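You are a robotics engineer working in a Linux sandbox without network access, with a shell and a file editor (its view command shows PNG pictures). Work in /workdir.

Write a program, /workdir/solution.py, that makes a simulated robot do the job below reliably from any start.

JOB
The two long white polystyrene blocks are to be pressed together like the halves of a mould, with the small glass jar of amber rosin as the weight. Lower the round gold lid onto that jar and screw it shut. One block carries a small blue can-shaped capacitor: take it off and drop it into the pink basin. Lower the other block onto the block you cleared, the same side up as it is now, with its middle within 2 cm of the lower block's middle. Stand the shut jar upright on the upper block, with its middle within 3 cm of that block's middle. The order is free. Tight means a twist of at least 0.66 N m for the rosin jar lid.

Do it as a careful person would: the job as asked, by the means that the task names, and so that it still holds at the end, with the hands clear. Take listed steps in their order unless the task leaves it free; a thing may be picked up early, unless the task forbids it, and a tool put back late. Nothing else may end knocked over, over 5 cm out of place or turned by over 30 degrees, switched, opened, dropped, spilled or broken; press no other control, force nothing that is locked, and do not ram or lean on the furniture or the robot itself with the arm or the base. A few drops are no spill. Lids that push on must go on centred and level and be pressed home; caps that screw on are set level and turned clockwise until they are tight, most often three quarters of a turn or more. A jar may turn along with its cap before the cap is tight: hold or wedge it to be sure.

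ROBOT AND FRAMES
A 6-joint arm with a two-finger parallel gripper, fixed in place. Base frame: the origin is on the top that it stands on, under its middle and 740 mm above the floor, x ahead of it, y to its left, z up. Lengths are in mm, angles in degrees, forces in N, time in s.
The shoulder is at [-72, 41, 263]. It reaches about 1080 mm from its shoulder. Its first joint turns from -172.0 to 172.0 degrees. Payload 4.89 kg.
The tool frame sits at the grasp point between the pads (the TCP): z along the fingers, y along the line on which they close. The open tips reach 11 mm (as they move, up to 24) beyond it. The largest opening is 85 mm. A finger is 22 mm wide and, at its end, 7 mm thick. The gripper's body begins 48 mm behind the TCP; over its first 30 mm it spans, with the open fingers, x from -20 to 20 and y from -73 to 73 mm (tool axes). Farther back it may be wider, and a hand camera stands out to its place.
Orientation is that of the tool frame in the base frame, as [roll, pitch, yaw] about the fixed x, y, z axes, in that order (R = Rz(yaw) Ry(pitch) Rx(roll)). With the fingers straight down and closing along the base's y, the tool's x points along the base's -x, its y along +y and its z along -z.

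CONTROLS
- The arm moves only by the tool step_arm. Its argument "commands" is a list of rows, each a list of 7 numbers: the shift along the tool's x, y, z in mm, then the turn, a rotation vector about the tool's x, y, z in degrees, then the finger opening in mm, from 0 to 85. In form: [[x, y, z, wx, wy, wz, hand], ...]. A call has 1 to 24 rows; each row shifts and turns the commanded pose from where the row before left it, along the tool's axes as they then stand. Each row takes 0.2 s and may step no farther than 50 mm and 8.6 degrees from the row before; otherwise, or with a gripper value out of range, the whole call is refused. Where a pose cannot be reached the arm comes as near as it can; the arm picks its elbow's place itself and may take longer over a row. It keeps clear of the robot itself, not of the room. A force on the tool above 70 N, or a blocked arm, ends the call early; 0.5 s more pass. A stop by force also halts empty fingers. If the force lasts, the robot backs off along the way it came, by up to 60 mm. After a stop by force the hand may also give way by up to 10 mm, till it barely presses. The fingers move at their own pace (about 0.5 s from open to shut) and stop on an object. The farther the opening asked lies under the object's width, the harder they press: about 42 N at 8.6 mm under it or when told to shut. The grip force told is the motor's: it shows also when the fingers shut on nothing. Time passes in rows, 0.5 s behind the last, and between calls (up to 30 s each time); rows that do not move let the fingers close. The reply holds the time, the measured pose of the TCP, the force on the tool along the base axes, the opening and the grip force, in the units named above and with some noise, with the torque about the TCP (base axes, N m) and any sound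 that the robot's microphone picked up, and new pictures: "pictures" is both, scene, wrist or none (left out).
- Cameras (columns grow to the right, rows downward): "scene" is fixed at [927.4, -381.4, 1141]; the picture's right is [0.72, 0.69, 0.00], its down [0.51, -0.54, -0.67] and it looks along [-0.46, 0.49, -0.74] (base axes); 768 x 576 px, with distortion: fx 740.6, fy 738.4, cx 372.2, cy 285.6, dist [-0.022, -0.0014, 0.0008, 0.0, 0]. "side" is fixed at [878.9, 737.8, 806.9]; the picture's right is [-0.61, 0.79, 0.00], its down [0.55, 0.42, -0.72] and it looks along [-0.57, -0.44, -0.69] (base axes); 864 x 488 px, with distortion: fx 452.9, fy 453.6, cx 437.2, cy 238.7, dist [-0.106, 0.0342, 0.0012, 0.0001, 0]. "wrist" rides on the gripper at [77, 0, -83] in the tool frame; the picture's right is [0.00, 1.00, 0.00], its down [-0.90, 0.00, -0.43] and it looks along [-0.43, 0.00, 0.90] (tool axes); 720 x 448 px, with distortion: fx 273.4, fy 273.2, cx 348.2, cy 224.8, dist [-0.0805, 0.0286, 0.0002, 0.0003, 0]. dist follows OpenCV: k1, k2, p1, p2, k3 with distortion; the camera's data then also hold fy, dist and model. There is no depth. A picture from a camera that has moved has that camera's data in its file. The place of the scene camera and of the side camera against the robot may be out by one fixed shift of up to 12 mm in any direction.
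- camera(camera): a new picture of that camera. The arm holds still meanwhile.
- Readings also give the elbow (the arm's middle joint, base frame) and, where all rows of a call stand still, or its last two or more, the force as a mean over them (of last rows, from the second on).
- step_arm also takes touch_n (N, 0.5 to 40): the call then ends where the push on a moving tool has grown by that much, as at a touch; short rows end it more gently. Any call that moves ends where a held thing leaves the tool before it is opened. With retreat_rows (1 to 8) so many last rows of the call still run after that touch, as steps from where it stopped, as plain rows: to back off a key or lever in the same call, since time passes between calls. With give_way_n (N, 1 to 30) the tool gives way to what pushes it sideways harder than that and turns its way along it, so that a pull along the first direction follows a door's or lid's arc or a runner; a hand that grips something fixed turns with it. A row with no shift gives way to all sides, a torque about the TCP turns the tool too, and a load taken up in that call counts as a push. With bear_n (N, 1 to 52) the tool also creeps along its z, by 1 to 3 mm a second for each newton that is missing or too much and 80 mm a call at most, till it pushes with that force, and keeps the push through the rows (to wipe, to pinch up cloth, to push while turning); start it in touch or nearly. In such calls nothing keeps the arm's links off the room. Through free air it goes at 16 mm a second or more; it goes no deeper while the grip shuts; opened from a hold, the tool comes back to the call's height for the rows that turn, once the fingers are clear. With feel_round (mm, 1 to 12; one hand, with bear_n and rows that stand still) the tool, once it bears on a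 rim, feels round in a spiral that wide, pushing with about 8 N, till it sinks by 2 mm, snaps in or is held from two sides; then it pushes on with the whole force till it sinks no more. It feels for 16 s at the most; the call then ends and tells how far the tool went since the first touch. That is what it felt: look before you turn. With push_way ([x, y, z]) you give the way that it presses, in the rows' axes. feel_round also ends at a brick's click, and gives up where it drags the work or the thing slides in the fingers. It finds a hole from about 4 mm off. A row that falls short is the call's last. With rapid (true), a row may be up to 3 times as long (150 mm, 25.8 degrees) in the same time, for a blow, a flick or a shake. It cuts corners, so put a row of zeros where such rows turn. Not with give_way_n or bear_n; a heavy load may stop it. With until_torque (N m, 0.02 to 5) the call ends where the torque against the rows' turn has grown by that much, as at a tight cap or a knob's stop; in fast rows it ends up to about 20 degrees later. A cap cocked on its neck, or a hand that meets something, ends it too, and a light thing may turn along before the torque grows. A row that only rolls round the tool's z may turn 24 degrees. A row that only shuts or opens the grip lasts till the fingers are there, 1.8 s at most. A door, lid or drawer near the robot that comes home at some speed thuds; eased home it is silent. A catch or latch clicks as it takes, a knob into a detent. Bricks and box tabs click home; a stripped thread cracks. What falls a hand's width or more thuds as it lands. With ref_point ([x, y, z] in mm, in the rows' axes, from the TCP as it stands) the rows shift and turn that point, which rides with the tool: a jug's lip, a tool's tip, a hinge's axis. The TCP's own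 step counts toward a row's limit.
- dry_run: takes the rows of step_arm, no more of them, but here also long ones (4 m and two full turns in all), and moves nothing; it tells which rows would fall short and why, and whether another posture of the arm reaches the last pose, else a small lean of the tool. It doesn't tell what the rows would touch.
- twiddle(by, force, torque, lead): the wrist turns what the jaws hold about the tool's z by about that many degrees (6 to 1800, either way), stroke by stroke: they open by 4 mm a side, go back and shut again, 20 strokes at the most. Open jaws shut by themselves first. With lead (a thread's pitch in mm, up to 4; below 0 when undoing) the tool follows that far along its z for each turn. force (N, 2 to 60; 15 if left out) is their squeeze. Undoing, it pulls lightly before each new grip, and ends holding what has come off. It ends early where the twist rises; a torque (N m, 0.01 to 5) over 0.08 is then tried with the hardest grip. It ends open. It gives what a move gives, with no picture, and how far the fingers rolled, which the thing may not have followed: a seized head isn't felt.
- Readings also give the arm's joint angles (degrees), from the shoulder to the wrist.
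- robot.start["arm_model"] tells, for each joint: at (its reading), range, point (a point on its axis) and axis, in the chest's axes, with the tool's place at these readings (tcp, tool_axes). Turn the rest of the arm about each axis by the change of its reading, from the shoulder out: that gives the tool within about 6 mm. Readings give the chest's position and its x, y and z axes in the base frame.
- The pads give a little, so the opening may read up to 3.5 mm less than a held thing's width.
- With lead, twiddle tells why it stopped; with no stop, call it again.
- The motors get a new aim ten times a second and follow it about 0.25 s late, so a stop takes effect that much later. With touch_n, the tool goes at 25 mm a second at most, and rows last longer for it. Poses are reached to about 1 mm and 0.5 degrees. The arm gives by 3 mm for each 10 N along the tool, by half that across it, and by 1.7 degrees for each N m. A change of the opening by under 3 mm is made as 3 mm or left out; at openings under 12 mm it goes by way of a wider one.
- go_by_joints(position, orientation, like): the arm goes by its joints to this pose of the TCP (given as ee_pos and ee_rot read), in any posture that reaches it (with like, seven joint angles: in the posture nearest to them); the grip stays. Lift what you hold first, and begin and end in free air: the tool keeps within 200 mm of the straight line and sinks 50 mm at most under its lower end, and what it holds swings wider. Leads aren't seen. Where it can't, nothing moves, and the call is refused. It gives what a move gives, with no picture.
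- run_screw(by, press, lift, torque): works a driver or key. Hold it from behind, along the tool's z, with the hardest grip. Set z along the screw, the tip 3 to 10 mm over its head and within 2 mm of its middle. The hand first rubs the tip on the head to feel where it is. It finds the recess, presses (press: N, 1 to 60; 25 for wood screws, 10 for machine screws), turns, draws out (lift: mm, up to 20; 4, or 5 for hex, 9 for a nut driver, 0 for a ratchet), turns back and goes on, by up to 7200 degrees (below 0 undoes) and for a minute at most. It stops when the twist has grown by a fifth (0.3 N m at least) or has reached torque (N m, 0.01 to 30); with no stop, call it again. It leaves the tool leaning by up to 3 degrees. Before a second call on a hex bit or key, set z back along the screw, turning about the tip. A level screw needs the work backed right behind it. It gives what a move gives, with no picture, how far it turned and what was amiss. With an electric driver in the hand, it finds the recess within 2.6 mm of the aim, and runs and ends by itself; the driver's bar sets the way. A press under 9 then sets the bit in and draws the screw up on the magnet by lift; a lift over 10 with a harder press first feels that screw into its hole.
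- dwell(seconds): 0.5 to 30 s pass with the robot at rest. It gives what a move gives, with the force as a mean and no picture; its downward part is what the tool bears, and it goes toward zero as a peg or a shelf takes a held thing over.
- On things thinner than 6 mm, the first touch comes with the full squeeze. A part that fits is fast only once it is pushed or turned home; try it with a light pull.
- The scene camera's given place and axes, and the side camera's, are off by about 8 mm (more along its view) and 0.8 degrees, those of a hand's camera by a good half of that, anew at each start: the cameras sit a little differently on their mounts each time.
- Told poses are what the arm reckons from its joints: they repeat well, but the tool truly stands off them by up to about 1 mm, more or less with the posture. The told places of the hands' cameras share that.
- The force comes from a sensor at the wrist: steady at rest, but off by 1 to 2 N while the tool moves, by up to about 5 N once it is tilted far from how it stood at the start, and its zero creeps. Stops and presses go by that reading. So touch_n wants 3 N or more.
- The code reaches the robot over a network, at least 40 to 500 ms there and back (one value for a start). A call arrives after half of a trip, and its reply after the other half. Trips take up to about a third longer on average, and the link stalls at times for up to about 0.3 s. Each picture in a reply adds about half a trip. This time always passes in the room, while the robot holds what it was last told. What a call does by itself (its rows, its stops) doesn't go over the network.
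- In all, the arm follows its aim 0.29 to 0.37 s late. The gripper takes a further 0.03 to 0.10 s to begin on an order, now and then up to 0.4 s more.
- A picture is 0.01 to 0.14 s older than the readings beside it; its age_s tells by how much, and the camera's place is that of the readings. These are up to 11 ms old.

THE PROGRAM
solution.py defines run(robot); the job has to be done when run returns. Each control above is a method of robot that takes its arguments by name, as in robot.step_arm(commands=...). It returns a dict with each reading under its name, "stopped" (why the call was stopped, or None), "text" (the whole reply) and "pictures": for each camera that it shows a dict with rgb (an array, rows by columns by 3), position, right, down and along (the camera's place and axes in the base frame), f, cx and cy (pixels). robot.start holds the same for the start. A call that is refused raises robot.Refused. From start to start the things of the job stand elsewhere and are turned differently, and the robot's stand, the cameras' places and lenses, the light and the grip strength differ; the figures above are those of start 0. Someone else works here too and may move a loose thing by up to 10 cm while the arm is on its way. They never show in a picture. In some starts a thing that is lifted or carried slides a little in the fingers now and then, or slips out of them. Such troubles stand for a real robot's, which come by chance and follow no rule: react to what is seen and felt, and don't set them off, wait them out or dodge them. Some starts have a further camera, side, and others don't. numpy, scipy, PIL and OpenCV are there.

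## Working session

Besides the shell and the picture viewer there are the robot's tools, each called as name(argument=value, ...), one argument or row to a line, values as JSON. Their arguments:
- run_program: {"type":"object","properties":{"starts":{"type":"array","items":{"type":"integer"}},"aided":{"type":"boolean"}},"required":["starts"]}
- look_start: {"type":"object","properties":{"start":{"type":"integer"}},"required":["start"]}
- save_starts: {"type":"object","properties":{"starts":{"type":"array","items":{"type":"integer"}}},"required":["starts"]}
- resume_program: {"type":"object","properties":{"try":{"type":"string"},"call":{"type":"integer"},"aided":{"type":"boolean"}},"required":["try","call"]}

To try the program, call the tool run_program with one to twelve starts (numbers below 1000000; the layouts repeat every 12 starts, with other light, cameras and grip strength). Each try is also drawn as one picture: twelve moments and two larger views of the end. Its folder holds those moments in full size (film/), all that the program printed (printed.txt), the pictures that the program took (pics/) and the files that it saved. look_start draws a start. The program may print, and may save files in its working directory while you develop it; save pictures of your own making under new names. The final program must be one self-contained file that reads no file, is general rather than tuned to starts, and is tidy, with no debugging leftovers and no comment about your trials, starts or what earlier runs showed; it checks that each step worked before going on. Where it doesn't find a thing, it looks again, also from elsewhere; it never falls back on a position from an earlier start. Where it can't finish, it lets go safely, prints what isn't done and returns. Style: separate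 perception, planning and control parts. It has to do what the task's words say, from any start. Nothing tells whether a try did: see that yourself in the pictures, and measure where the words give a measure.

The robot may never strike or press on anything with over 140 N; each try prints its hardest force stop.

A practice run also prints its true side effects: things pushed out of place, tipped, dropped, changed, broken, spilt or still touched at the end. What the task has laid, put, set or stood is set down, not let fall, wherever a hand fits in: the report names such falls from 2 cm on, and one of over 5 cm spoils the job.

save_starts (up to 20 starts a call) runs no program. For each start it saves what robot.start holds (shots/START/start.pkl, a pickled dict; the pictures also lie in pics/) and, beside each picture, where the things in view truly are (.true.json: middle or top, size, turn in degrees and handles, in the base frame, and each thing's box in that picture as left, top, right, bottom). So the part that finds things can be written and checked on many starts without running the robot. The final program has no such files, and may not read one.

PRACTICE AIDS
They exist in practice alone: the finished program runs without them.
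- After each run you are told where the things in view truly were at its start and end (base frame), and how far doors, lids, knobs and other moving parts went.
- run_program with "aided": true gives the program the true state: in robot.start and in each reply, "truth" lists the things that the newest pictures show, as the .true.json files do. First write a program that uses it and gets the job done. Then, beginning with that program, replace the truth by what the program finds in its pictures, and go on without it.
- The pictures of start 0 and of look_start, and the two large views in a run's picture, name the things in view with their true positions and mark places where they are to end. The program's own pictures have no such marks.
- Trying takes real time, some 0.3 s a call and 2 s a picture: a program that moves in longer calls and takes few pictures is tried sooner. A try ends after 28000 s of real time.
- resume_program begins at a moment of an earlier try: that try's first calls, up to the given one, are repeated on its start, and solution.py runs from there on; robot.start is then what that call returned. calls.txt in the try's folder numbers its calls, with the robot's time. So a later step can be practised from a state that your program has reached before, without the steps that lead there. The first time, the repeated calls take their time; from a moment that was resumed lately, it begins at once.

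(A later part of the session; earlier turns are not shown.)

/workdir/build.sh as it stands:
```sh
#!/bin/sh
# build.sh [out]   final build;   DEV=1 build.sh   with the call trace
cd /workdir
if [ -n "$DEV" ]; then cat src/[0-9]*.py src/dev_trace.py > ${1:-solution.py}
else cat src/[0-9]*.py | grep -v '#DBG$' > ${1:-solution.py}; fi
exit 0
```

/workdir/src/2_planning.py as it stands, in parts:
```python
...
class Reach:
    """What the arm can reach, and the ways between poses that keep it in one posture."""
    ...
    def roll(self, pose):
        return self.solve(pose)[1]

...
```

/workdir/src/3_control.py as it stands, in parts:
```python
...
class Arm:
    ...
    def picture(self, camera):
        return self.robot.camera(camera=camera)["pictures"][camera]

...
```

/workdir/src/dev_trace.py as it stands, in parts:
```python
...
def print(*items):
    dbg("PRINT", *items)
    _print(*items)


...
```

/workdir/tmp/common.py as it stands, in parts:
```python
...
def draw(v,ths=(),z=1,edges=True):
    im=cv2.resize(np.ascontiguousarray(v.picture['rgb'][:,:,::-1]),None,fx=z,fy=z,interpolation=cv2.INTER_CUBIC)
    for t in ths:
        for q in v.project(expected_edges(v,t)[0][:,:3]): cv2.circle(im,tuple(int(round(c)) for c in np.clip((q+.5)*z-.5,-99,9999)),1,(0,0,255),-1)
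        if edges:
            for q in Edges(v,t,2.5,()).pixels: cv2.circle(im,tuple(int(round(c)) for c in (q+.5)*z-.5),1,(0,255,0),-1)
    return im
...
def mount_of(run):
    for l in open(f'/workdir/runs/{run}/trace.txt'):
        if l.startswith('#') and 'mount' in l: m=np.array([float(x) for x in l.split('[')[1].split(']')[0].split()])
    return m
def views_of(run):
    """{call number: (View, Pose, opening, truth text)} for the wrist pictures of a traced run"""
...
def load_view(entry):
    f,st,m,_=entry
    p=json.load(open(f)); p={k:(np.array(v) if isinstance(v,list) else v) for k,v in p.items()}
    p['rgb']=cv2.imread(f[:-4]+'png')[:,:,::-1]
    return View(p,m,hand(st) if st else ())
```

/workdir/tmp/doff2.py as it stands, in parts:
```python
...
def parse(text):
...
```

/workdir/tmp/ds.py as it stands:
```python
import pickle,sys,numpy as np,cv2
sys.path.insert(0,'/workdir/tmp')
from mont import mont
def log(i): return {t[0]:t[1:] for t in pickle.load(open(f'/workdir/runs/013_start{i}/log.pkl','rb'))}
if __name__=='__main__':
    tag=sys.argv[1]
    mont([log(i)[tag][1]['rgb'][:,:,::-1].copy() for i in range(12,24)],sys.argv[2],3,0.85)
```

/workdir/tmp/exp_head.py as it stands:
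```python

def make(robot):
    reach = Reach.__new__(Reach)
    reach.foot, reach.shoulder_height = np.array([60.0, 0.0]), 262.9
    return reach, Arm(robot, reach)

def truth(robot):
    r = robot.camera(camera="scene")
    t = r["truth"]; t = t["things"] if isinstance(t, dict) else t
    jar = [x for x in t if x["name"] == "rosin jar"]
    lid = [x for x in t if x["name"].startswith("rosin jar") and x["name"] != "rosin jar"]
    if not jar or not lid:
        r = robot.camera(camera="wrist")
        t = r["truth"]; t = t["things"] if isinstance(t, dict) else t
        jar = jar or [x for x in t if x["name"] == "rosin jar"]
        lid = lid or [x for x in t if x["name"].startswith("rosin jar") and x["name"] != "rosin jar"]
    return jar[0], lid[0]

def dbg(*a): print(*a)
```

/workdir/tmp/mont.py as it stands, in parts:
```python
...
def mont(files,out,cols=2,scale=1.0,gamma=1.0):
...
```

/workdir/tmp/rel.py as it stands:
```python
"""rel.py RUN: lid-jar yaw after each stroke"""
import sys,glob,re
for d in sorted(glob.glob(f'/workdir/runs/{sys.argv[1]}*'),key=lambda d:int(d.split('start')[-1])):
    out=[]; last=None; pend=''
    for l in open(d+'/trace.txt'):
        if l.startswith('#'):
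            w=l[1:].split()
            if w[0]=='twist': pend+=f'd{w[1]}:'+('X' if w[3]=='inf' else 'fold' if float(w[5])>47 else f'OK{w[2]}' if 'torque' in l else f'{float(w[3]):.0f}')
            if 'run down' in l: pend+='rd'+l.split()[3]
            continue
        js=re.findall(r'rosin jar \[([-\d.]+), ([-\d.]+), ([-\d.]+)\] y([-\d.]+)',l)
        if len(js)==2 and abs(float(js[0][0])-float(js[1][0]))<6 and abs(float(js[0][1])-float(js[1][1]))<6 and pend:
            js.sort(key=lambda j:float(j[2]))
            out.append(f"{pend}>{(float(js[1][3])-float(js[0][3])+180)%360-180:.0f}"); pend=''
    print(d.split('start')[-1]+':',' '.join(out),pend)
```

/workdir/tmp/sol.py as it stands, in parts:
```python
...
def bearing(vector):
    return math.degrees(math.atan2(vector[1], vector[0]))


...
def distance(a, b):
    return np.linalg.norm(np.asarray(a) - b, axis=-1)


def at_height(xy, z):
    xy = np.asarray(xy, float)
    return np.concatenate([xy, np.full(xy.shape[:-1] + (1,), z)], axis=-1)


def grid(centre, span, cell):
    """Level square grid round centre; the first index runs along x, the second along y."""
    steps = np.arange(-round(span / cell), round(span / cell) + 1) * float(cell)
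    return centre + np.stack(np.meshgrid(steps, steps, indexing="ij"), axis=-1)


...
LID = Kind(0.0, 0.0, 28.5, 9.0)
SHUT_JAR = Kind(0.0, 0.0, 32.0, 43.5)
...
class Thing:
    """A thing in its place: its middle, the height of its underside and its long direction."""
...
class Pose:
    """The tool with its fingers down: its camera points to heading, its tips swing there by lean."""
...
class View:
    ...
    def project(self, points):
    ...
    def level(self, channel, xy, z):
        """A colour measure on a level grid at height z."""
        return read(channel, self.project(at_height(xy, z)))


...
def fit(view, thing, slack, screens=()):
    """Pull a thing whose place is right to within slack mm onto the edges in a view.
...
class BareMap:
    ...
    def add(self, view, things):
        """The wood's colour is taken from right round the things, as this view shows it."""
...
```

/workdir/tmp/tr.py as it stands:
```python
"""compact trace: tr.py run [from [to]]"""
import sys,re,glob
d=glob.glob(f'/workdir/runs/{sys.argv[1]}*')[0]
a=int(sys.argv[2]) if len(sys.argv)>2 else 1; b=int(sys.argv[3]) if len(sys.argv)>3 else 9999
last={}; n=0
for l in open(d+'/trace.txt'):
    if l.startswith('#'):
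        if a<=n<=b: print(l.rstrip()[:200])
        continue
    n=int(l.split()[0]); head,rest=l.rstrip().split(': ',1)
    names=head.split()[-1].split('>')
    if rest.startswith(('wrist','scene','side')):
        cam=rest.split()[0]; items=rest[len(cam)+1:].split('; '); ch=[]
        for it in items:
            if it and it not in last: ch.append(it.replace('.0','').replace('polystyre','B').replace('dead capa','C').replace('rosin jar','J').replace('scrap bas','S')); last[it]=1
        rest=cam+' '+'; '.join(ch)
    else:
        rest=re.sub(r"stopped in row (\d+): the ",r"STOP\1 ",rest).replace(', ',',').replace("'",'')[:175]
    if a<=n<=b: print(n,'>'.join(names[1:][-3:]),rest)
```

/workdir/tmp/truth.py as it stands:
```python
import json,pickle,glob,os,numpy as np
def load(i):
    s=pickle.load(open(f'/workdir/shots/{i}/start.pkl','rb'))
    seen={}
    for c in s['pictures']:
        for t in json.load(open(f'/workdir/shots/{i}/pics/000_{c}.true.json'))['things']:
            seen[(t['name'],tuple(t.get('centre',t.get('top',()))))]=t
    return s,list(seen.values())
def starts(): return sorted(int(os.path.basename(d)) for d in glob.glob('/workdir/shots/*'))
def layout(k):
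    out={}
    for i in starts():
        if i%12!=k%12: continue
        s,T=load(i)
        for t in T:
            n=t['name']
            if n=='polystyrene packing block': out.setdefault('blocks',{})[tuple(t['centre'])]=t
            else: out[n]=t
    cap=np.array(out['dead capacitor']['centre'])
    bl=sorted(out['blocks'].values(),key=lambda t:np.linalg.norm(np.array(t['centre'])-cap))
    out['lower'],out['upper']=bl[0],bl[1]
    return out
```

```bash
cd /workdir && python tmp/sum.py 036 | cut -c1-420; grep -n "weigh_down" runs/036_start135/trace.txt | head -14 | cut -c1-200; python tmp/tr.py 036_start127 66 110 | cut -c1-200
```

```text
125: cal 0.94 | litter 3604.0 3932.0 | lid on [-0.5 0. 5.8] | feel:ok | lid on [ 1.6 -2.7 0. ] | run down 99 -1.3 | tw 64/0.19 66/0.37 OK0.72 | stack 2.6 | @118 Weigh_down: the jar could not be seen clearly | @139 Weigh_down: the jar could not be seen clearly | @160 Weigh_down: the jar could not be seen clearly | @181 Weigh_down: the jar could not be seen clearly | @202 Weigh_down: the jar could not be seen clearly |
127: cal 0.93 | litter 3680.0 4060.0 | lid on [-0.1 -0.4 7.8] | feel: | lid on [3.3 0.4 2.3] | @111 Put_lid_on: the jar is not where it was | @167 Put_lid_on: the jar is nowhere to be seen | @249 Put_lid_on: the jar is nowhere to be seen | @334 Put_lid_on: the jar could not be seen clearly | @420 Put_lid_on: the jar could not be seen clearly | @499 Put_lid_on: the jar is nowhere to be seen | stack 1.9 | @518 Not done
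132: cal 0.92 | litter 3820.0 4100.0 | lid on [ 0.4 -0.4 -0.3] | run down 100 -1.4 | tw 65/0.63 OK0.72 | stack 1.8 | end 1.4 180.0 1.4 | @137 The job is done.
133: cal 0.92 | litter 3812.0 4128.0 | lid on [0. 0.1 5.3] | feel: | lid on [ 0.1 -1.4 -0.2] | run down 84 -1.1 | tw 7/0.05 64/0.17 66/0.41 fold OK0.69 | stack 0.6 | end 1.4 180.0 1.0 | @164 The job is done.
134: cal 0.95 | litter 3632.0 3864.0 | @47 Put_lid_on: the fingers did not get round the jar | lid on [-0.3 0.6 4.6] | feel: | lid on [-0.7 1.1 -0.7] | run down 103 -2.1 | tw 66/0.69 66/0.64 fold OK0.72 | stack 1.7 | end 0.7 180.0 2.0 | @160 The job is done.
135: cal 0.94 | litter 3784.0 4092.0 | lid on [0.3 0.4 5.2] | feel: | lid on [-0.8 0.8 0.1] | run down 83 -1.1 | tw 65/0.68 OK0.72 | stack 1.8 | @111 Weigh_down: the jar could not be seen clearly | @132 Weigh_down: the jar could not be seen clearly | @153 Weigh_down: the jar could not be seen clearly | @174 Weigh_down: the jar could not be seen clearly | @195 Weigh_down: the jar could not be seen clearly | @216 Weigh
136: cal 0.94 | litter 3836.0 4096.0 | lid on [-0.4 -0.4 -1.4] | run down 87 -2.4 | tw fold fold 65/0.65 fold fold fold 63/0.32 OK0.69 | stack 1.6 | end 0.6 180.0 1.5 | @159 The job is done.
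137: cal 0.94 | litter 3740.0 3972.0 | lid on [0.2 0.3 5.2] | feel:ok | lid on [-0.6 -2.7 -0.4] | run down 84 -1.2 | tw OK0.72 | stack 0.7 | @105 Weigh_down: the jar could not be seen clearly | @126 Weigh_down: the jar could not be seen clearly | @147 Weigh_down: the jar could not be seen clearly | @168 Weigh_down: the jar could not be seen clearly | @189 Weigh_down: the jar could not be seen clearly | @210 Weigh_dow
138: cal 0.95 | litter 3768.0 4104.0 | lid on [-0.2 0. 5.3] | feel: | lid on [-0.9 -0.9 -0.6] | run down 99 -1.5 | tw 65/0.66 OK0.72 | stack 1.6 | end 1.6 180.0 1.2 | @107 The job is done.
139: cal 0.94 | litter 3576.0 3916.0 | lid on [-0.2 0.1 5.4] | feel:ok | lid on [-1.2 1.1 0. ] | run down 85 -1.1 | tw 64/0.63 OK0.72 | stack 1.7 | end 1.1 180.0 2.3 | @138 The job is done.
140: cal 0.94 | litter 3760.0 4088.0 | lid on [0.1 0.3 5.2] | feel:ok | lid on [-1.9 0.7 -0.3] | run down 91 -1.3 | tw 66/0.63 68/0.76 OK0.72 | stack 1.5 | end 0.4 180.0 1.2 | @127 The job is done.
141: cal 0.95 | litter 3732.0 4012.0 | lid on [ 0.6 -0.1 5.4] | feel:ok | lid on [-0. -3.3 -0.3] | run down 90 -1.2 | tw 66/0.08 fold OK0.72 | stack 1.1 | end 0.7 180.0 0.6 | @111 The job is done.
105: 94 cpu 0.2 weigh_down>take>examine>travel>move: t=179.0 n=20  p=[423.3, 488.3, 145.0] r=[180.0, -0.5, 89.8] F=[-0.4, -0.4, 0.1] Tz=0.02 o=84.8/0.0 
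106: 95 cpu 0.0 weigh_down>take>examine>view: wrist rosin jar [424.0, 487.0, 21.0] y-156.0 t0; dead capa [360.0, -39.0, 22.0] y106.0 t0; scrap bas [392.0, -24.0, 52.0] y-135.0 t0; polystyre [367.0, 36
107: 96 cpu 0.2 weigh_down>take>examine>search>travel>move: t=183.7 n=18  p=[421.7, 487.1, 279.7] r=[-179.7, 0.3, -139.1] F=[-0.5, -0.1, -0.9] Tz=0.0 o=84.8/0.0 
108: 97 cpu 0.0 weigh_down>take>examine>search>view: wrist rosin jar [424.0, 487.0, 21.0] y-156.0 t0; dead capa [360.0, -39.0, 22.0] y106.0 t0; scrap bas [392.0, -24.0, 52.0] y-135.0 t0; polystyre [36
109: 98 cpu 0.4 weigh_down>take>examine>travel>move: t=188.7 n=18  p=[422.7, 487.6, 143.2] r=[-179.7, 0.1, 89.8] F=[-0.3, -0.1, 0.3] Tz=0.02 o=84.8/0.0 
110: 99 cpu 0.0 weigh_down>take>examine>view: wrist rosin jar [424.0, 487.0, 21.0] y-156.0 t0; dead capa [360.0, -39.0, 22.0] y106.0 t0; scrap bas [392.0, -24.0, 52.0] y-135.0 t0; polystyre [367.0, 36
111:100 cpu 0.2 weigh_down>take>examine>search>travel>move: t=193.4 n=18  p=[422.2, 486.9, 279.6] r=[180.0, 0.2, -139.3] F=[0.0, -0.4, 0.1] Tz=0.0 o=84.8/0.0 
112:101 cpu 0.0 weigh_down>take>examine>search>view: wrist rosin jar [424.0, 487.0, 21.0] y-156.0 t0; dead capa [360.0, -39.0, 22.0] y106.0 t0; scrap bas [392.0, -24.0, 52.0] y-135.0 t0; polystyre [36
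113:102 cpu 0.4 weigh_down>take>examine>travel>move: t=198.3 n=18  p=[423.0, 487.7, 143.8] r=[180.0, 0.1, 90.1] F=[-1.0, 0.1, 0.9] Tz=0.01 o=84.8/0.0 
114:103 cpu 0.0 weigh_down>take>examine>view: wrist rosin jar [424.0, 487.0, 21.0] y-156.0 t0; dead capa [360.0, -39.0, 22.0] y106.0 t0; scrap bas [392.0, -24.0, 52.0] y-135.0 t0; polystyre [367.0, 36
115:104 cpu 0.2 weigh_down>take>examine>search>travel>move: t=203.1 n=18  p=[422.9, 487.3, 278.8] r=[179.7, 0.0, -139.6] F=[-0.5, 0.1, 0.0] Tz=-0.01 o=84.8/0.0 
116:105 cpu 0.0 weigh_down>take>examine>search>view: wrist rosin jar [424.0, 487.0, 21.0] y-156.0 t0; dead capa [360.0, -39.0, 22.0] y106.0 t0; scrap bas [392.0, -24.0, 52.0] y-135.0 t0; polystyre [36
117:106 cpu 0.4 weigh_down>take>examine>travel>move: t=208.1 n=18  p=[422.8, 487.4, 144.5] r=[-179.9, 0.2, 90.3] F=[-0.7, -0.1, 0.7] Tz=0.01 o=84.8/0.0 
118:107 cpu 0.0 weigh_down>take>examine>view: wrist rosin jar [424.0, 487.0, 21.0] y-156.0 t0; dead capa [360.0, -39.0, 22.0] y106.0 t0; scrap bas [392.0, -24.0, 52.0] y-135.0 t0; polystyre [367.0, 36
66 take>set_opening>rest t=133.9 n=3  p=[631.6,-642.9,210.6] r=[-179.6,0.0,122.9] F=[-0.2,-0.1,-0.7] Tz=-0.02 o=84.0/0.1
67 examine>travel>move t=139.0 n=20  p=[686.1,-757.2,118.1] r=[-179.7,-25.4,-30.2] F=[-1.3,1.8,2.5] Tz=-0.07 o=84.0/0.1
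68 take>examine>view wrist 
69 take>travel>move t=141.1 n=2  p=[684.6,-757.9,56.8] r=[-179.9,-25.0,-30.0] F=[-0.6,1.5,2.3] Tz=-0.09 o=68.1/0.0
70 take>reach_round_lid>feel_down t=144.7 n=13 {touch_n: 4.0} p=[684.3,-757.7,20.0] r=[-179.9,-24.9,-30.0] F=[-0.8,2.0,3.6] Tz=-0.08 o=68.1/0.1 STOP13 force on the tool changed b
71 reach_round_lid>rise>move t=145.8 n=1  p=[684.3,-757.6,23.1] r=[179.5,-24.9,-29.8] F=[-0.1,1.9,1.9] Tz=-0.1 o=68.1/0.0
72 grip>set_opening>rest t=147.6 n=3  p=[684.3,-757.6,23.0] r=[179.5,-24.9,-29.8] F=[-0.3,1.6,2.0] Tz=-0.08 o=56.7/30.8
73 lower_onto>travel>move t=152.5 n=19  p=[676.8,-555.5,54.0] r=[180.0,-25.1,74.9] F=[0.3,-0.9,0.8] Tz=-0.03 o=56.7/29.7
74 lower_onto>settle>move t=153.7 n=1  p=[676.6,-555.1,53.1] r=[180.0,-25.1,74.9] F=[0.1,-0.6,0.0] Tz=-0.04 o=56.7/30.0
75 shift_to_free_spot>lower_onto>feel_down t=157.0 n=12 {touch_n: 5.0} p=[676.3,-555.3,22.7] r=[180.0,-25.1,74.9] F=[0.1,-1.0,1.2] Tz=-0.01 o=56.7/30.4 STOP12 force on the tool changed b
76 let_go>set_opening>rest t=158.8 n=3  p=[676.3,-555.2,22.8] r=[-179.8,-24.6,74.8] F=[0.3,-1.0,0.1] Tz=-0.01 o=68.7/0.1
77 let_go>rise>move t=160.2 n=2  p=[675.8,-555.0,61.5] r=[179.9,-24.8,75.3] F=[-0.3,-0.9,-0.2] Tz=-0.07 o=68.7/0.0
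78 take>set_opening>rest t=161.9 n=3  p=[675.7,-555.1,61.4] r=[179.8,-24.9,75.4] F=[0.3,-0.8,-0.6] Tz=-0.03 o=85.2/0.1
79 examine>travel>move t=167.8 n=24  p=[676.1,-554.9,123.3] r=[180.0,-4.9,-113.8] F=[0.1,0.1,-0.1] Tz=-0.02 o=85.2/0.1
80 examine>travel>move t=170.0 n=6  p=[676.4,-554.7,115.1] r=[179.9,0.1,-75.0] F=[-0.1,-0.2,0.1] Tz=0.0 o=85.2/0.0
81 take>examine>view wrist J [677, -555, 5] y-123 t0
82 search>travel>move t=175.9 n=21  p=[676.0,-554.5,279.8] r=[-180.0,0.0,128.5] F=[0.0,0.3,-0.4] Tz=-0.02 o=85.2/0.1
83 examine>search>view wrist 
84 examine>travel>move t=182.0 n=21  p=[676.8,-556.8,114.8] r=[-179.9,0.0,-74.9] F=[0.0,-0.2,0.8] Tz=-0.01 o=85.2/0.0
85 take>examine>view wrist 
86 search>travel>move t=187.7 n=20  p=[676.4,-556.4,280.5] r=[-179.9,0.3,128.8] F=[0.1,-0.1,-0.6] Tz=-0.05 o=85.2/0.1
87 examine>search>view wrist 
88 examine>travel>move t=193.5 n=20  p=[676.7,-556.1,114.2] r=[179.7,0.1,-75.0] F=[0.2,-0.3,0.0] Tz=-0.01 o=85.2/0.1
89 take>examine>view wrist 
90 search>travel>move t=199.2 n=20  p=[675.5,-556.4,281.3] r=[179.5,0.2,128.6] F=[0.0,-0.4,-0.2] Tz=-0.05 o=85.2/0.0
91 examine>search>view wrist 
92 examine>travel>move t=205.1 n=20  p=[675.3,-556.6,114.7] r=[179.7,0.0,-74.9] F=[-0.1,-0.1,0.2] Tz=-0.01 o=85.2/0.0
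93 take>examine>view wrist 
94 take>travel>move t=207.3 n=2  p=[675.2,-558.8,53.3] r=[-179.6,0.0,-75.1] F=[0.2,-0.2,-0.2] Tz=-0.01 o=68.4/0.0
95 take>reach_round_lid>feel_down t=210.9 n=13 {touch_n: 4.0} p=[674.8,-560.2,17.0] r=[179.8,0.0,-75.1] F=[-0.1,-0.6,0.5] Tz=-0.04 o=68.4/0.1 STOP13 force on the tool changed b
96 reach_round_lid>rise>move t=212.1 n=1  p=[674.4,-559.9,20.0] r=[179.7,0.0,-75.1] F=[-0.1,-0.3,-0.6] Tz=-0.04 o=68.4/0.1
97 grip>set_opening>rest t=213.8 n=3  p=[674.5,-559.9,20.1] r=[179.8,0.0,-75.1] F=[-0.3,-0.7,-0.4] Tz=-0.03 o=56.4/27.3
98 examine>travel>move t=216.8 n=10  p=[688.6,-590.9,125.2] r=[-179.9,0.2,-136.9] F=[0.1,-0.1,-0.8] Tz=-0.03 o=56.7/27.9
99 examine>view wrist J [692, -587, 107] y175 t1
100 seat_lid>weigh>rest t=219.4 n=5  p=[688.7,-590.8,125.1] r=[-179.9,0.2,-136.8] F=[0.1,0.0,-0.8] Tz=-0.03 o=56.7/27.1
101 lower_onto>travel>move t=221.3 n=5  p=[631.0,-644.3,77.1] r=[-180.0,0.1,-137.3] F=[0.0,0.3,-0.3] Tz=-0.01 o=56.7/27.0
102 lower_onto>settle>move t=222.5 n=1  p=[631.9,-643.1,77.0] r=[180.0,0.1,-136.8] F=[-0.1,-0.1,0.3] Tz=-0.02 o=56.7/27.3
103 lower_onto>settle>move t=223.7 n=1  p=[632.6,-643.6,78.1] r=[180.0,0.1,-136.8] F=[-0.2,-0.3,-0.2] Tz=-0.02 o=56.7/27.1
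104 lower_onto>settle>move t=224.8 n=1  p=[631.0,-643.9,77.7] r=[-179.9,-0.4,-136.8] F=[-0.2,-0.2,-0.3] Tz=-0.03 o=56.7/27.5
105 seat_lid>lower_onto>feel_down t=226.8 n=10 {touch_n: 3.5} p=[631.8,-644.2,63.3] r=[-179.9,0.1,-136.8] F=[0.0,-0.4,1.0] Tz=-0.01 o=56.7/27.6 STOP5 force on the tool changed by
#   lid on [-0.1 -0.4  7.8]
106 seat_lid>feel_round>rest t=244.4 n=3 {bear_n: 8,feel_round: 4} p=[635.2,-643.3,57.8] r=[180.0,0.7,-137.3] F=[-2.3,1.8,6.5] Tz=-0.03 o=56.7/27.3
#   feel None
107 seat_lid>feel_round>unload t=245.9 n=2  p=[635.2,-643.4,57.8] r=[180.0,0.7,-137.3] F=[-1.0,0.6,3.0] Tz=-0.03 o=56.7/27.1
#   lid on [3.3 0.4 2.3]
108 seat_lid>rise>move t=247.0 n=1  p=[635.1,-643.3,64.0] r=[179.9,0.7,-137.3] F=[0.0,0.1,-1.6] Tz=-0.04 o=56.7/27.6
109 seat_lid>weigh>rest t=249.0 n=5  p=[635.1,-643.5,64.2] r=[180.0,0.7,-137.3] F=[0.0,0.3,-1.5] Tz=-0.04 o=56.7/27.2
110 examine>travel>move t=250.8 n=4  p=[689.3,-591.1,126.1] r=[179.7,0.1,-137.3] F=[-0.4,-0.5,-1.9] Tz=-0.04 o=56.7/27.4
```

```bash
cd /workdir/tmp && cat > d.py <<'E'
from common import *
def crop(v,t,z=4,half=45):
    s=fit(v,t,8); im=draw(v,[s.thing],z)
    c=((v.project(at_height(t.xy,t.top))+.5)*z).astype(int); h=half*z+60
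    im=cv2.copyMakeBorder(im,h,h,h,h,cv2.BORDER_CONSTANT)[c[1]:c[1]+2*h,c[0]:c[0]+2*h]
    print('in_sight %.2f support %.2f'%(s.in_sight,s.support),s.thing.xy-t.xy)
    return np.ascontiguousarray(im)
if __name__=='__main__':
  ims=[]
  for run,c,t in [('036_start135',95,Thing(SHUT_JAR,np.array([424.,487]))),('036_start125',100,Thing(SHUT_JAR,np.array([791.,87]))),('036_start137',89,Thing(SHUT_JAR,np.array([789.,92]))),
     ('036_start127',81,Thing(LID,np.array([677.,-555]))),('036_start127',93,Thing(LID,np.array([677.,-555]))),('036_start127',68,Thing(LID,np.array([686.,-757])))]:
    V=views_of(run); c=min(V,key=lambda k:abs(k-c)); print(run,c,V[c][1])
    ims.append(crop(load_view(V[c]),t))
  mont(ims,'/workdir/tmp/m.png',3)
E
python d.py
```

```text
036_start135 95 {'ee_pos': [423.3, 488.3, 145.0], 'ee_rot': [180.0, -0.5, 89.8], 'opening': 84.8}
in_sight 1.00 support 0.45 [-1.3 -0.3]
036_start125 100 {'ee_pos': [551.7, 2.0, 354.3], 'ee_rot': [179.8, 0.1, 179.3], 'opening': 82.8}
in_sight 1.00 support 0.00 [+0.0 +0.0]
036_start137 89 {'ee_pos': [789.7, 92.4, 142.9], 'ee_rot': [-179.9, 0.3, 14.9], 'opening': 84.8}
in_sight 1.00 support 0.47 [+7.0 +4.2]
036_start127 81 {'ee_pos': [676.4, -554.7, 115.1], 'ee_rot': [179.9, 0.1, -75.0], 'opening': 85.2}
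in_sight 1.00 support 0.61 [-2.4 -4.8]
036_start127 93 {'ee_pos': [675.3, -556.6, 114.7], 'ee_rot': [179.7, 0.0, -74.9], 'opening': 85.2}
in_sight 1.00 support 0.66 [-2.1 -4.3]
036_start127 68 {'ee_pos': [686.1, -757.2, 118.1], 'ee_rot': [-179.7, -25.4, -30.2], 'opening': 84.0}
in_sight 1.00 support 0.95 [-1.5 -0.6]
```

View /workdir/tmp/m.png

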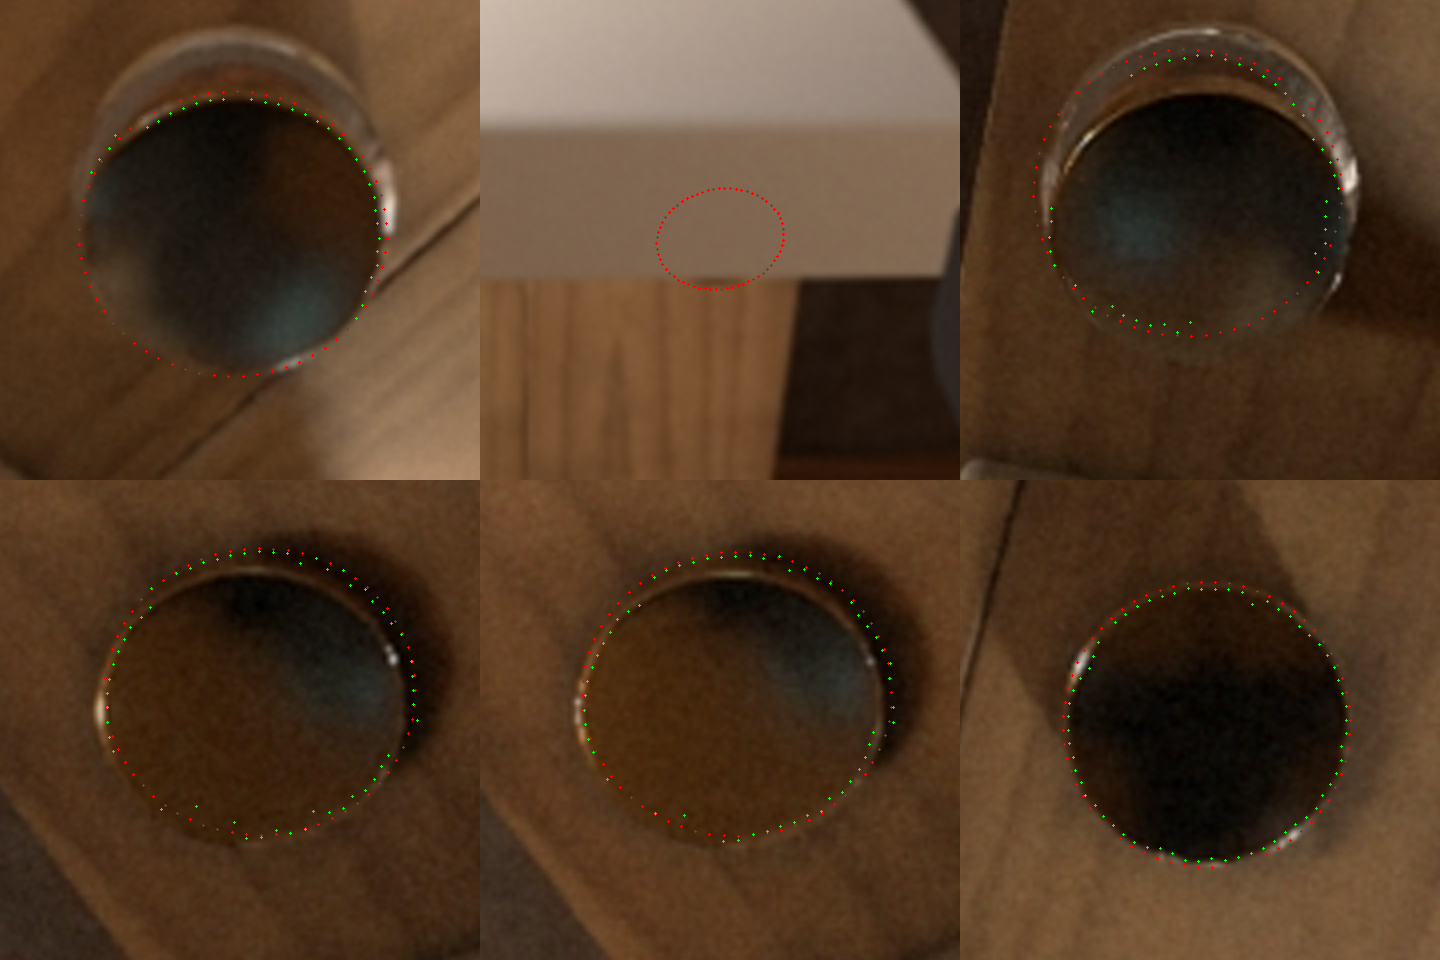

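```bash
cd /workdir/tmp && cat > lidset.py <<'E'
"""collect views of lid / shut jar with truth"""
from common import *
from doff2 import parse
import sys
out=[]
for d in sorted(sum((glob.glob(f'/workdir/runs/{r}_*') for r in sys.argv[1:]),[])):
    run=d.split('/')[-1]; V=views_of(run); seen=set()
    lines={int(l.split()[0]):l for l in open(d+'/trace.txt') if not l.startswith('#')}
    m=mount_of(run)
    for c,e in V.items():
        if e[1] is None: continue
        e=(e[0],e[1],m,e[3]); T=parse(e[3]); v=None
        for n,t in T:
            if n in('lid','shut','shut1'):
                key=(n,tuple(np.round(np.array(e[1]['ee_pos'])/15)),round(e[1]['ee_rot'][2]/10))
                if key in seen: continue
                seen.add(key)
                v=v or load_view(e)
                scr=[o.solid for k,o in T if o is not t and k!='basin' and not (k=='jar' and distance(o.xy,t.xy)<5)]
                s=fit(v,t,8,scr)
                if s.in_sight>0.5:
                    out.append(dict(run=run,call=c,e=e,name=n,xy=t.xy,z=t.z,others=[(k,o.xy,o.z,o.yaw) for k,o in T if o is not t],
                        scale=float(v.scale(at_height(t.xy,t.top))),where=lines[c].split(': ')[0].split()[-1],old=(s.sure,s.support,s.thing.xy-t.xy)))
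pickle.dump(out,open('lidset.pkl','wb'))
print(len(out),sum(o['scale']>1.3 for o in out),sum(not o['old'][0] for o in out),sum(not o['old'][0] and o['scale']>1.3 for o in out))
E
time python lidset.py 035 036
cat > lidv.py <<'E'
from common import *
S=pickle.load(open('lidset.pkl','rb'))
def th(o): return Thing(LID if o['name']=='lid' else SHUT_JAR,o['xy'],o['z'])
S=sorted([o for o in S if o['scale']>1.0],key=lambda o:o['old'][1])[:20]
ims=[]
for o in S:
    v=load_view(o['e']); t=th(o); cells=grid(t.xy,45,0.5)
    L=np.log(cv2.GaussianBlur(v.picture['rgb'].astype(np.float32),(0,0),0.8)+4)
    P=np.dstack([v.level(np.ascontiguousarray(L[...,k]),cells,t.top) for k in range(3)]); P=np.nan_to_num(P)
    im=np.clip((np.exp(P)-4)*1.6,0,255).astype(np.uint8)[...,::-1]
    g=np.sqrt(sum(np.gradient(P[...,k],axis=a)**2 for k in range(3) for a in(0,1)))
    g=cv2.cvtColor(np.clip(g*1500,0,255).astype(np.uint8),cv2.COLOR_GRAY2BGR)
    ims+= [np.ascontiguousarray(im),g]
    print(o['run'],o['call'],o['name'],'%.2f'%o['scale'],'%.2f'%o['old'][1],o['old'][2],o['where'][:30])
mont(ims,'/workdir/tmp/m.png',8)
E
python lidv.py
```

```text
417 113 17 9
035_start121 43 lid 1.21 0.00 [+0.9 -1.6] put_lid_on>make_room>shift_to_
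036_start127 85 lid 1.34 0.00 [-3.6 -1.7] put_lid_on>take>examine>view
036_start133 48 lid 1.36 0.00 [-1.7 +0.3] put_lid_on>make_room>shift_to_
036_start135 95 shut 1.35 0.45 [-1.3 -0.3] weigh_down>take>examine>view
036_start135 107 shut 1.36 0.45 [-1.5 -0.5] weigh_down>take>examine>view
036_start125 114 shut 1.43 0.47 [-1.6 -0.1] weigh_down>take>examine>view
036_start137 89 shut 1.33 0.47 [+7.0 +4.2] weigh_down>take>examine>view
036_start125 102 shut 1.42 0.53 [-1.7 +0.1] weigh_down>take>examine>view
036_start137 93 shut 1.32 0.53 [+2.2 +1.7] weigh_down>take>examine>view
036_start127 81 lid 1.35 0.61 [-2.4 -4.8] put_lid_on>take>examine>view
036_start127 188 shut 1.01 0.78 [-1.5 -0.1] put_lid_on>make_room>examine_f
036_start137 64 shut 1.33 0.78 [-0.1 -0.2] tighten>twist_lid>examine>view
035_start128 108 shut 1.39 0.80 [+0.9 -0.7] weigh_down>take>examine>view
035_start123 57 shut 1.34 0.81 [+1.5 +0.4] tighten>twist_lid>examine>view
035_start126 85 shut 1.38 0.83 [-0.2 +1.4] tighten>twist_lid>examine>view
036_start125 61 shut 1.40 0.83 [-0.6 +0.1] tighten>twist_lid>examine>view
035_start120 90 shut 1.35 0.84 [+1.8 +1.6] tighten>twist_lid>examine>view
035_start123 101 shut 1.34 0.84 [+1.8 +0.5] tighten>twist_lid>examine>view
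036_start127 283 shut 1.11 0.84 [-1.0 -1.4] put_lid_on>make_room>examine_f
036_start138 61 shut 1.39 0.84 [-0.6 +0.6] tighten>twist_lid>examine>view
real	0m24.824s
user	0m19.252s
sys	0m3.135s
```

View /workdir/tmp/m.png

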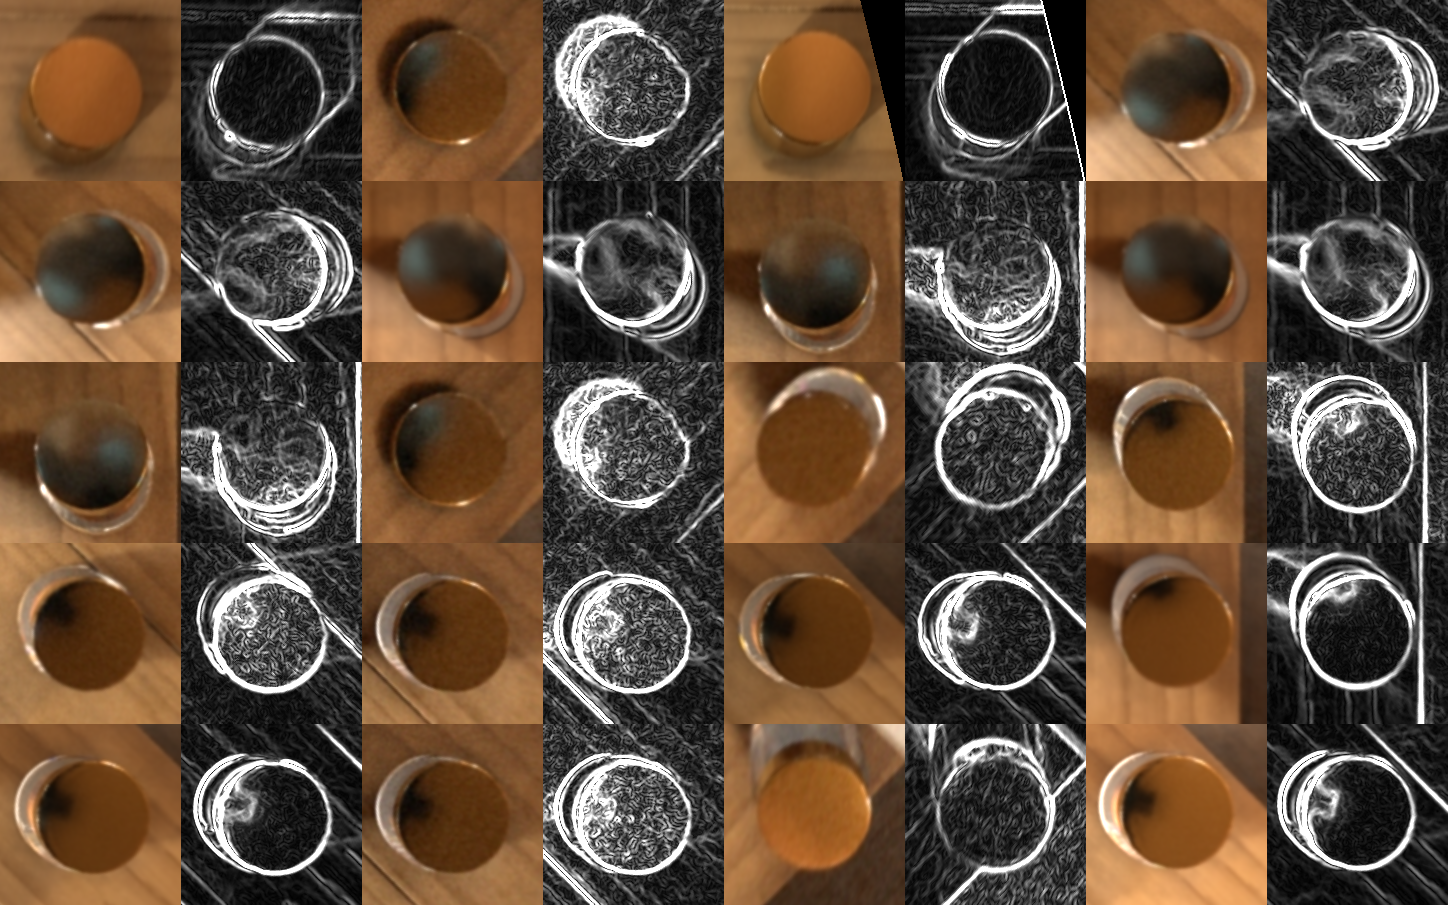

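```bash
cd /workdir/tmp && cat > lidr.py <<'E'
from common import *
S=pickle.load(open('lidset.pkl','rb'))
def th(o): return Thing(LID if o['name']=='lid' else SHUT_JAR,o['xy'],o['z'])
R=Reach(pickle.load(open('/workdir/shots/0/start.pkl','rb')))
rows=[]
for o in S:
    if o['scale']<1.25: continue
    st=o['e'][1]; ax=Rotation.from_euler('xyz',st['ee_rot'],degrees=True).as_matrix()
    p=Pose(np.array(st['ee_pos'][:2]),st['ee_pos'][2],bearing(ax[:,1])+90)
    rows.append((round(R.roll(p)),o['name'],round(o['old'][1],2),round(float(distance(p.xy,o['xy'])))))
for r in sorted(rows): 
    if r[0] not in(-30,-29,-31): print(r,end=' ')
E
python lidr.py; grep -h "seat_lid>weigh" -B3 ../runs/03[56]*/trace.txt | grep -oE "(weigh>rest|travel>move).*F=\[[^]]*\]" | sed -E 's/:.*F=/ /' | paste -sd' ' | cut -c1-1500
```

```text
(-156, 'lid', np.float64(0.0), 2) (-156, 'lid', np.float64(0.0), 235) (-156, 'lid', np.float64(0.61), 1) (-153, 'lid', np.float64(1.0), 135) (-152, 'lid', np.float64(0.92), 143) (-74, 'shut', np.float64(0.88), 1) (-60, 'shut', np.float64(0.94), 1) (-28, 'lid', np.float64(0.89), 2) (-28, 'lid', np.float64(0.97), 0) (-20, 'lid', np.float64(0.95), 1) (-19, 'lid', np.float64(0.92), 1) (-13, 'shut1', np.float64(0.95), 76) (-13, 'shut1', np.float64(1.0), 76) (-12, 'shut1', np.float64(0.98), 78) (-11, 'lid', np.float64(0.92), 1) (-11, 'lid', np.float64(0.97), 3) (-11, 'shut', np.float64(0.8), 2) (-11, 'shut1', np.float64(1.0), 78) (-10, 'shut1', np.float64(0.95), 77) (-10, 'shut1', np.float64(0.97), 80) (-10, 'shut1', np.float64(1.0), 75) (-9, 'shut1', np.float64(0.98), 76) (-9, 'shut1', np.float64(0.98), 77) (-9, 'shut1', np.float64(0.98), 78) (-9, 'shut1', np.float64(0.98), 79) (-8, 'shut1', np.float64(0.97), 78) (-8, 'shut1', np.float64(0.98), 77) (-8, 'shut1', np.float64(1.0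), 77) (-8, 'shut1', np.float64(1.0), 79) (-7, 'shut1', np.float64(0.97), 77) (-6, 'shut', np.float64(1.0), 3) (-6, 'shut1', np.float64(1.0), 77) (-5, 'shut', np.float64(0.98), 6) (-5, 'shut1', np.float64(0.98), 77) (-4, 'shut', np.float64(0.98), 1) (-2, 'shut', np.float64(0.94), 1) (-2, 'shut', np.float64(0.94), 2) (-1, 'shut', np.float64(0.97), 1) (-1, 'shut', np.float64(0.97), 1) (2, 'lid', np.float64(0.91), 3) (3, 'lid', np.float64(0.97), 1) (3, 'lid', np.float64(0.98), 2) (3, 'lid', np.float64(1.0), 2) (3, 'lid', np.float64(1.0), 3) (3, 'lid', np.float64(1.0), 4) (4, 'lid', np.float64(0.94), 1) (4, 'lid', np.float64(0.95), 1) (4, 'lid', np.float64(0.97), 0) (4, 'lid', np.float64(0.98), 1) (4, 'lid', np.float64(0.98), 3) (4, 'lid', np.float64(1.0), 1) (4, 'lid', np.float64(1.0), 1) (4, 'lid', np.float64(1.0), 2) (4, 'lid', np.float64(1.0), 2) (5, 'lid', np.float64(0.98), 2) (5, 'lid', np.float64(1.0), 1) (5, 'shut', np.float64(1.0), 3) (7, 'lid', np.float64(0.98), 2) (7, 'lid', np.float64(1.0), 1) (18, 'shut', np.float64(0.98), 1) (31, 'lid', np.float64(0.98), 1) (31, 'lid', np.float64(1.0), 0) (31, 'lid', np.float64(1.0), 3) (34, 'shut', np.float64(0.97), 4) (34, 'shut', np.float64(0.98), 3) (37, 'shut', np.float64(0.98), 4) (37, 'shut', np.float64(1.0), 5) (39, 'shut', np.float64(0.97), 1) (41, 'shut', np.float64(0.94), 1) (42, 'lid', np.float64(0.97), 1) (43, 'lid', np.float64(0.89), 105) (43, 'lid', np.float64(0.97), 103) (43, 'lid', np.float64(0.97), 105) (46, 'lid', np.float64(1.0), 1) (48, 'shut', np.float64(0.95), 3) (49, 'shut', np.float64(0.95), 1) (60, 'shut', np.float64(0.94), 2) (72, 'lid', np.float64(0.94), 108) (72, 'lid', np.float64(1.0), 107) (130, 'shut', np.float64(0.45), 1) (131, 'shut', np.float64(0.45), 1) (131, 'shut', np.float64(0.47), 2) (131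, 'shut', np.float64(0.53), 3) (152, 'lid', np.float64(0.95), 0) (159, 'lid', np.float64(1.0), 175) (160, 'lid', np.float64(1.0), 173) (162, 'shut', np.float64(0.47), 1) (162, 'shut', np.float64(0.53), 2) travel>move [0.3, 0.7, 0.2] weigh>rest [0.1, 0.7, -0.1] travel>move [-0.2, 0.1, 0.3] weigh>rest [-0.2, 0.1, 0.2] travel>move [-0.3, -0.1, 0.0] weigh>rest [-0.3, -0.6, -0.2] travel>move [0.0, 0.4, 0.1] weigh>rest [-0.1, 0.5, 0.1] travel>move [-0.1, -0.1, -0.1] weigh>rest [0.0, -0.1, 0.0] travel>move [-0.3, 0.3, -0.9] weigh>rest [0.2, 0.0, -0.9] travel>move [0.0, -0.3, 0.3] weigh>rest [0.1, -0.4, 0.2] travel>move [-0.3, -0.1, 0.2] weigh>rest [-0.3, 0.2, 0.2] travel>move [0.0, -0.1, -0.2] weigh>rest [-0.1, 0.1, -0.9] travel>move [-0.1, 0.5, -1.1] weigh>rest [0.2, 0.2, -1.3] travel>move [0.1, 0.0, 0.0] weigh>rest [0.2, -0.3, 0.3] travel>move [0.1, -0.1, -0.8] weigh>rest [0.1, 0.0, -0.8] weigh>rest [0.0, 0.3, -1.5] travel>move [0.1, -0.2, -0.2] weigh>rest [0.4, -0.3, -0.1] travel>move [0.0, 0.3, 0.0] weigh>rest [-0.3, 0.2, -0.3] travel>move [-0.4, -0.1, 0.0] weigh>rest [-0.3, -0.3, 0.1] travel>move [0.4, -0.5, -0.1] weigh>rest [0.5, -0.2, -0.1] travel>move [0.2, 0.0, 0.3] weigh>rest [0.1, 0.1, 0.3] travel>move [0.7, -0.1, 0.6] weigh>rest [0.5, -0.1, 0.6] travel>move [0.0, -0.4, 0.2] weigh>rest [0.4, -0.3, 0.3] travel>move [-0.5, -0.7, -0.4] weigh>rest [-0.7, -0.9, -0.4] travel>move [0.3, 0.1, 0.0] weigh>rest [0.3, 0.0, 0.1] travel>move [-0.2, 0.0, 0.4] weigh>rest [0.0, 0.0, 0.4]
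```

```bash
cd /workdir && python tmp/rel.py 036; grep -E "press_and|twist|top" runs/036_start136/trace.txt | grep -v "examine\|settle" | grep -E "until_torque|^#" | sed -E 's/cpu.*twist: //; s/\{.*\}//' | cut -c1-170; ls tmp/exp*; cat exp.sh; cat $(ls -t tmp/exp*.py | head -1)
```

```text
125: rd99>-152 d33.9:64>-168 d33.9:66>-168 d34.8:OK0.72>-168 
127:  
132: rd100>24 d31.9:65>7 d33.2:OK0.72>6 
133: rd84>-71 d36.8:7>-84 d36.8:64>-86 d36.8:66>-87 d37.5:fold>-87 d37.5:OK0.69>-87 
134: rd103>87 d38.8:66>72 d39.6:66>71 d40.3:fold>69 d40.3:OK0.72>69 
135: rd83>-59 d28.9:65>-75 d30.2:OK0.72>-76 
136: rd87>-53 d31.6:fold>-69 d31.6:fold>-69 d31.6:65>-68 d32.7:fold>-68 d32.7:fold>-69 d32.7:fold>-69 d32.7:63>-69 d34.3:OK0.69>-69 
137: rd84>-154 d34.0:OK0.72>-174 
138: rd99>39 d33.0:65>22 d34.0:OK0.72>23 
139: rd85>140 d39.0:64>123 d40.9:OK0.72>121 
140: rd91>8 d29.9:66>-9 d30.7:68>-10 d30.6:OK0.72>-9 
141: rd90>153 d34.8:66>137 d34.8:fold>137 d34.8:OK0.72>137 
 68 cpu 0.0 put_lid_on>run_down: t=119.4 n=21  p=[469.7, 533.9, 53.2] r=[179.8, 0.5, -126.8] F=[-0.4, 0.6, 1.5] Tz=0.0 o=56.8/28.1 stopped in row 13: the torque grew by t
#   top 0.3
 75 t=130.0 n=7  p=[468.6, 532.9, 39.0] r=[-179.6, -0.6, -173.1] F=[3.5, 1.9, 10.7] Tz=0.04 o=80.4/5.6 
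#   twist 31.6 0.72 10.7 0.04 80.4 
#   top -0.3
 81 t=140.9 n=7  p=[466.3, 534.2, 38.3] r=[-179.5, -0.6, -172.3] F=[2.5, 1.7, 11.0] Tz=0.02 o=82.4/5.3 
#   twist 31.6 0.72 11.0 0.02 82.4 
#   top -0.2
 90 t=153.7 n=7  p=[471.4, 540.7, 65.3] r=[179.7, 0.2, -171.5] F=[1.6, -2.1, 65.2] Tz=0.65 o=36.4/14.9 
#   twist 31.6 0.72 65.2 0.65 36.4 
#   top -0.1
 96 t=163.9 n=7  p=[467.1, 543.2, 37.2] r=[-179.6, -0.4, -172.2] F=[2.0, 2.8, 11.2] Tz=0.07 o=84.0/5.2 
#   twist 32.7 0.72 11.2 0.07 84.0 
#   top -0.1
103 t=175.7 n=7  p=[468.0, 538.3, 36.6] r=[-179.3, -0.6, -172.3] F=[0.4, 1.7, 10.4] Tz=0.1 o=84.8/5.5 
#   twist 32.7 0.69 10.4 0.1 84.8 
#   top -0.0
109 t=187.1 n=7  p=[467.7, 545.5, 36.9] r=[-179.5, -0.9, -171.7] F=[3.7, 1.7, 10.9] Tz=0.02 o=84.8/5.6 
#   twist 32.7 0.69 10.9 0.02 84.8 
#   top -0.2
117 t=199.6 n=7  p=[471.3, 556.8, 62.5] r=[179.5, 0.1, -170.9] F=[2.1, 0.5, 62.8] Tz=0.32 o=46.4/23.2 
#   twist 32.7 0.69 62.8 0.32 46.4 
#   top -0.0
123 t=209.6 n=7  p=[471.3, 559.5, 66.6] r=[180.0, 0.3, -169.1] F=[-1.3, -0.7, 7.6] Tz=-0.01 o=31.2/3.0 stopped in row 7: the torque grew by the amount as
#   twist 34.3 0.69 7.6 -0.01 31.2 row 7: the torque grew by the
tmp/exp1.py
tmp/exp2.py
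tmp/exp3.py
tmp/exp4.py
tmp/exp5.py
tmp/exp6.py
tmp/exp7.py
tmp/exp8.py
tmp/exp9.py
tmp/exp_head.py
#!/bin/sh
cd /workdir && cat src/[0-3]*.py tmp/exp_head.py $1 > solution.py

LOG = open("log.txt", "w")
def stroke(arm, reach, xy, depth, opening, plan, comp=0.1, tilt=0.04, rapid=False, torque=2):
    pose = reach.rolled_to(Pose(xy, 43.5 + tip_reach(opening), 0.0), -30)
    arm.order = opening
    arm.move(pose.raised(8))
    arm.settle(pose.raised(8), 0.8)
    arm.feel_down(pose.raised(-4))
    zero = arm.state['torque'][2]
    swing = reach.solve(pose)[0]
    out, side = at_height(direction(swing), 0), at_height(direction(swing + 90), 0)
    loc = lambda v: (round(float(np.dot(v, out)), 2), round(float(np.dot(v, side)), 2))
    def rows(plan, depth):
        axes, res = arm.axes, []
        for share, turn, o in plan:
            dz = share * depth
            w = axes.T @ (side * tilt * dz) + [0, 0, turn]
            res.append([*(axes.T @ (-out * comp * dz) + [0, 0, dz]), *w, o])
            axes = axes @ Rotation.from_rotvec(w, degrees=True).as_matrix()
        return res
    stopped = arm.send(rows(plan, depth), until_torque=torque, **(dict(rapid=True) if rapid else {})) or ""
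    s = arm.state
    text = f"d={depth:.1f} F={s['contact_force'][2]} T={s['torque'][2] - zero:.2f} o={s['opening']}/{s['grasp_force']} {stopped[11:32]}"
    F = None if stopped else s['contact_force'][2]
    arm.order = 85.0 if arm.opening > 47 else plan[-1][2]
    arm.send(rows([(-0.5, 0, arm.order)] * 2, 0 if stopped else depth) + [[0, 0, -15, 0, 0, 0, arm.order]])
    arm.unload()
    arm.rise(10)
    return text, F

PLAN = [(0, 1, 47), (.3, 0, 43), (.3, 0, 39), (.3, 0, 35), (.04, 15, 35), (.03, 24, 35), (.03, 24, 35)]
def run(robot):
    reach, arm = make(robot)
    jar, lid = truth(robot)
    depth = 32.6
    for rep in range(5):
        for torque in (0.76, 0.74, 0.72, 0.70, 0.68):
            out, F = stroke(arm, reach, np.array(lid["centre"][:2]), depth, 47, PLAN, 0.1, 0.04, True, torque)
            if F is None: depth -= 0.7 * ("force" in out)
            elif F > 50: depth *= (1 + (67.5 / F - 1) * 0.5)
            j2, l2 = truth(robot)
            print(torque, out, "| lid", round(wrap(lid["yaw"] - l2["yaw"])), "rel", round(wrap(l2["yaw"] - j2["yaw"])), "yaw", j2["yaw"], file=LOG, flush=True)
            jar, lid = j2, l2
```

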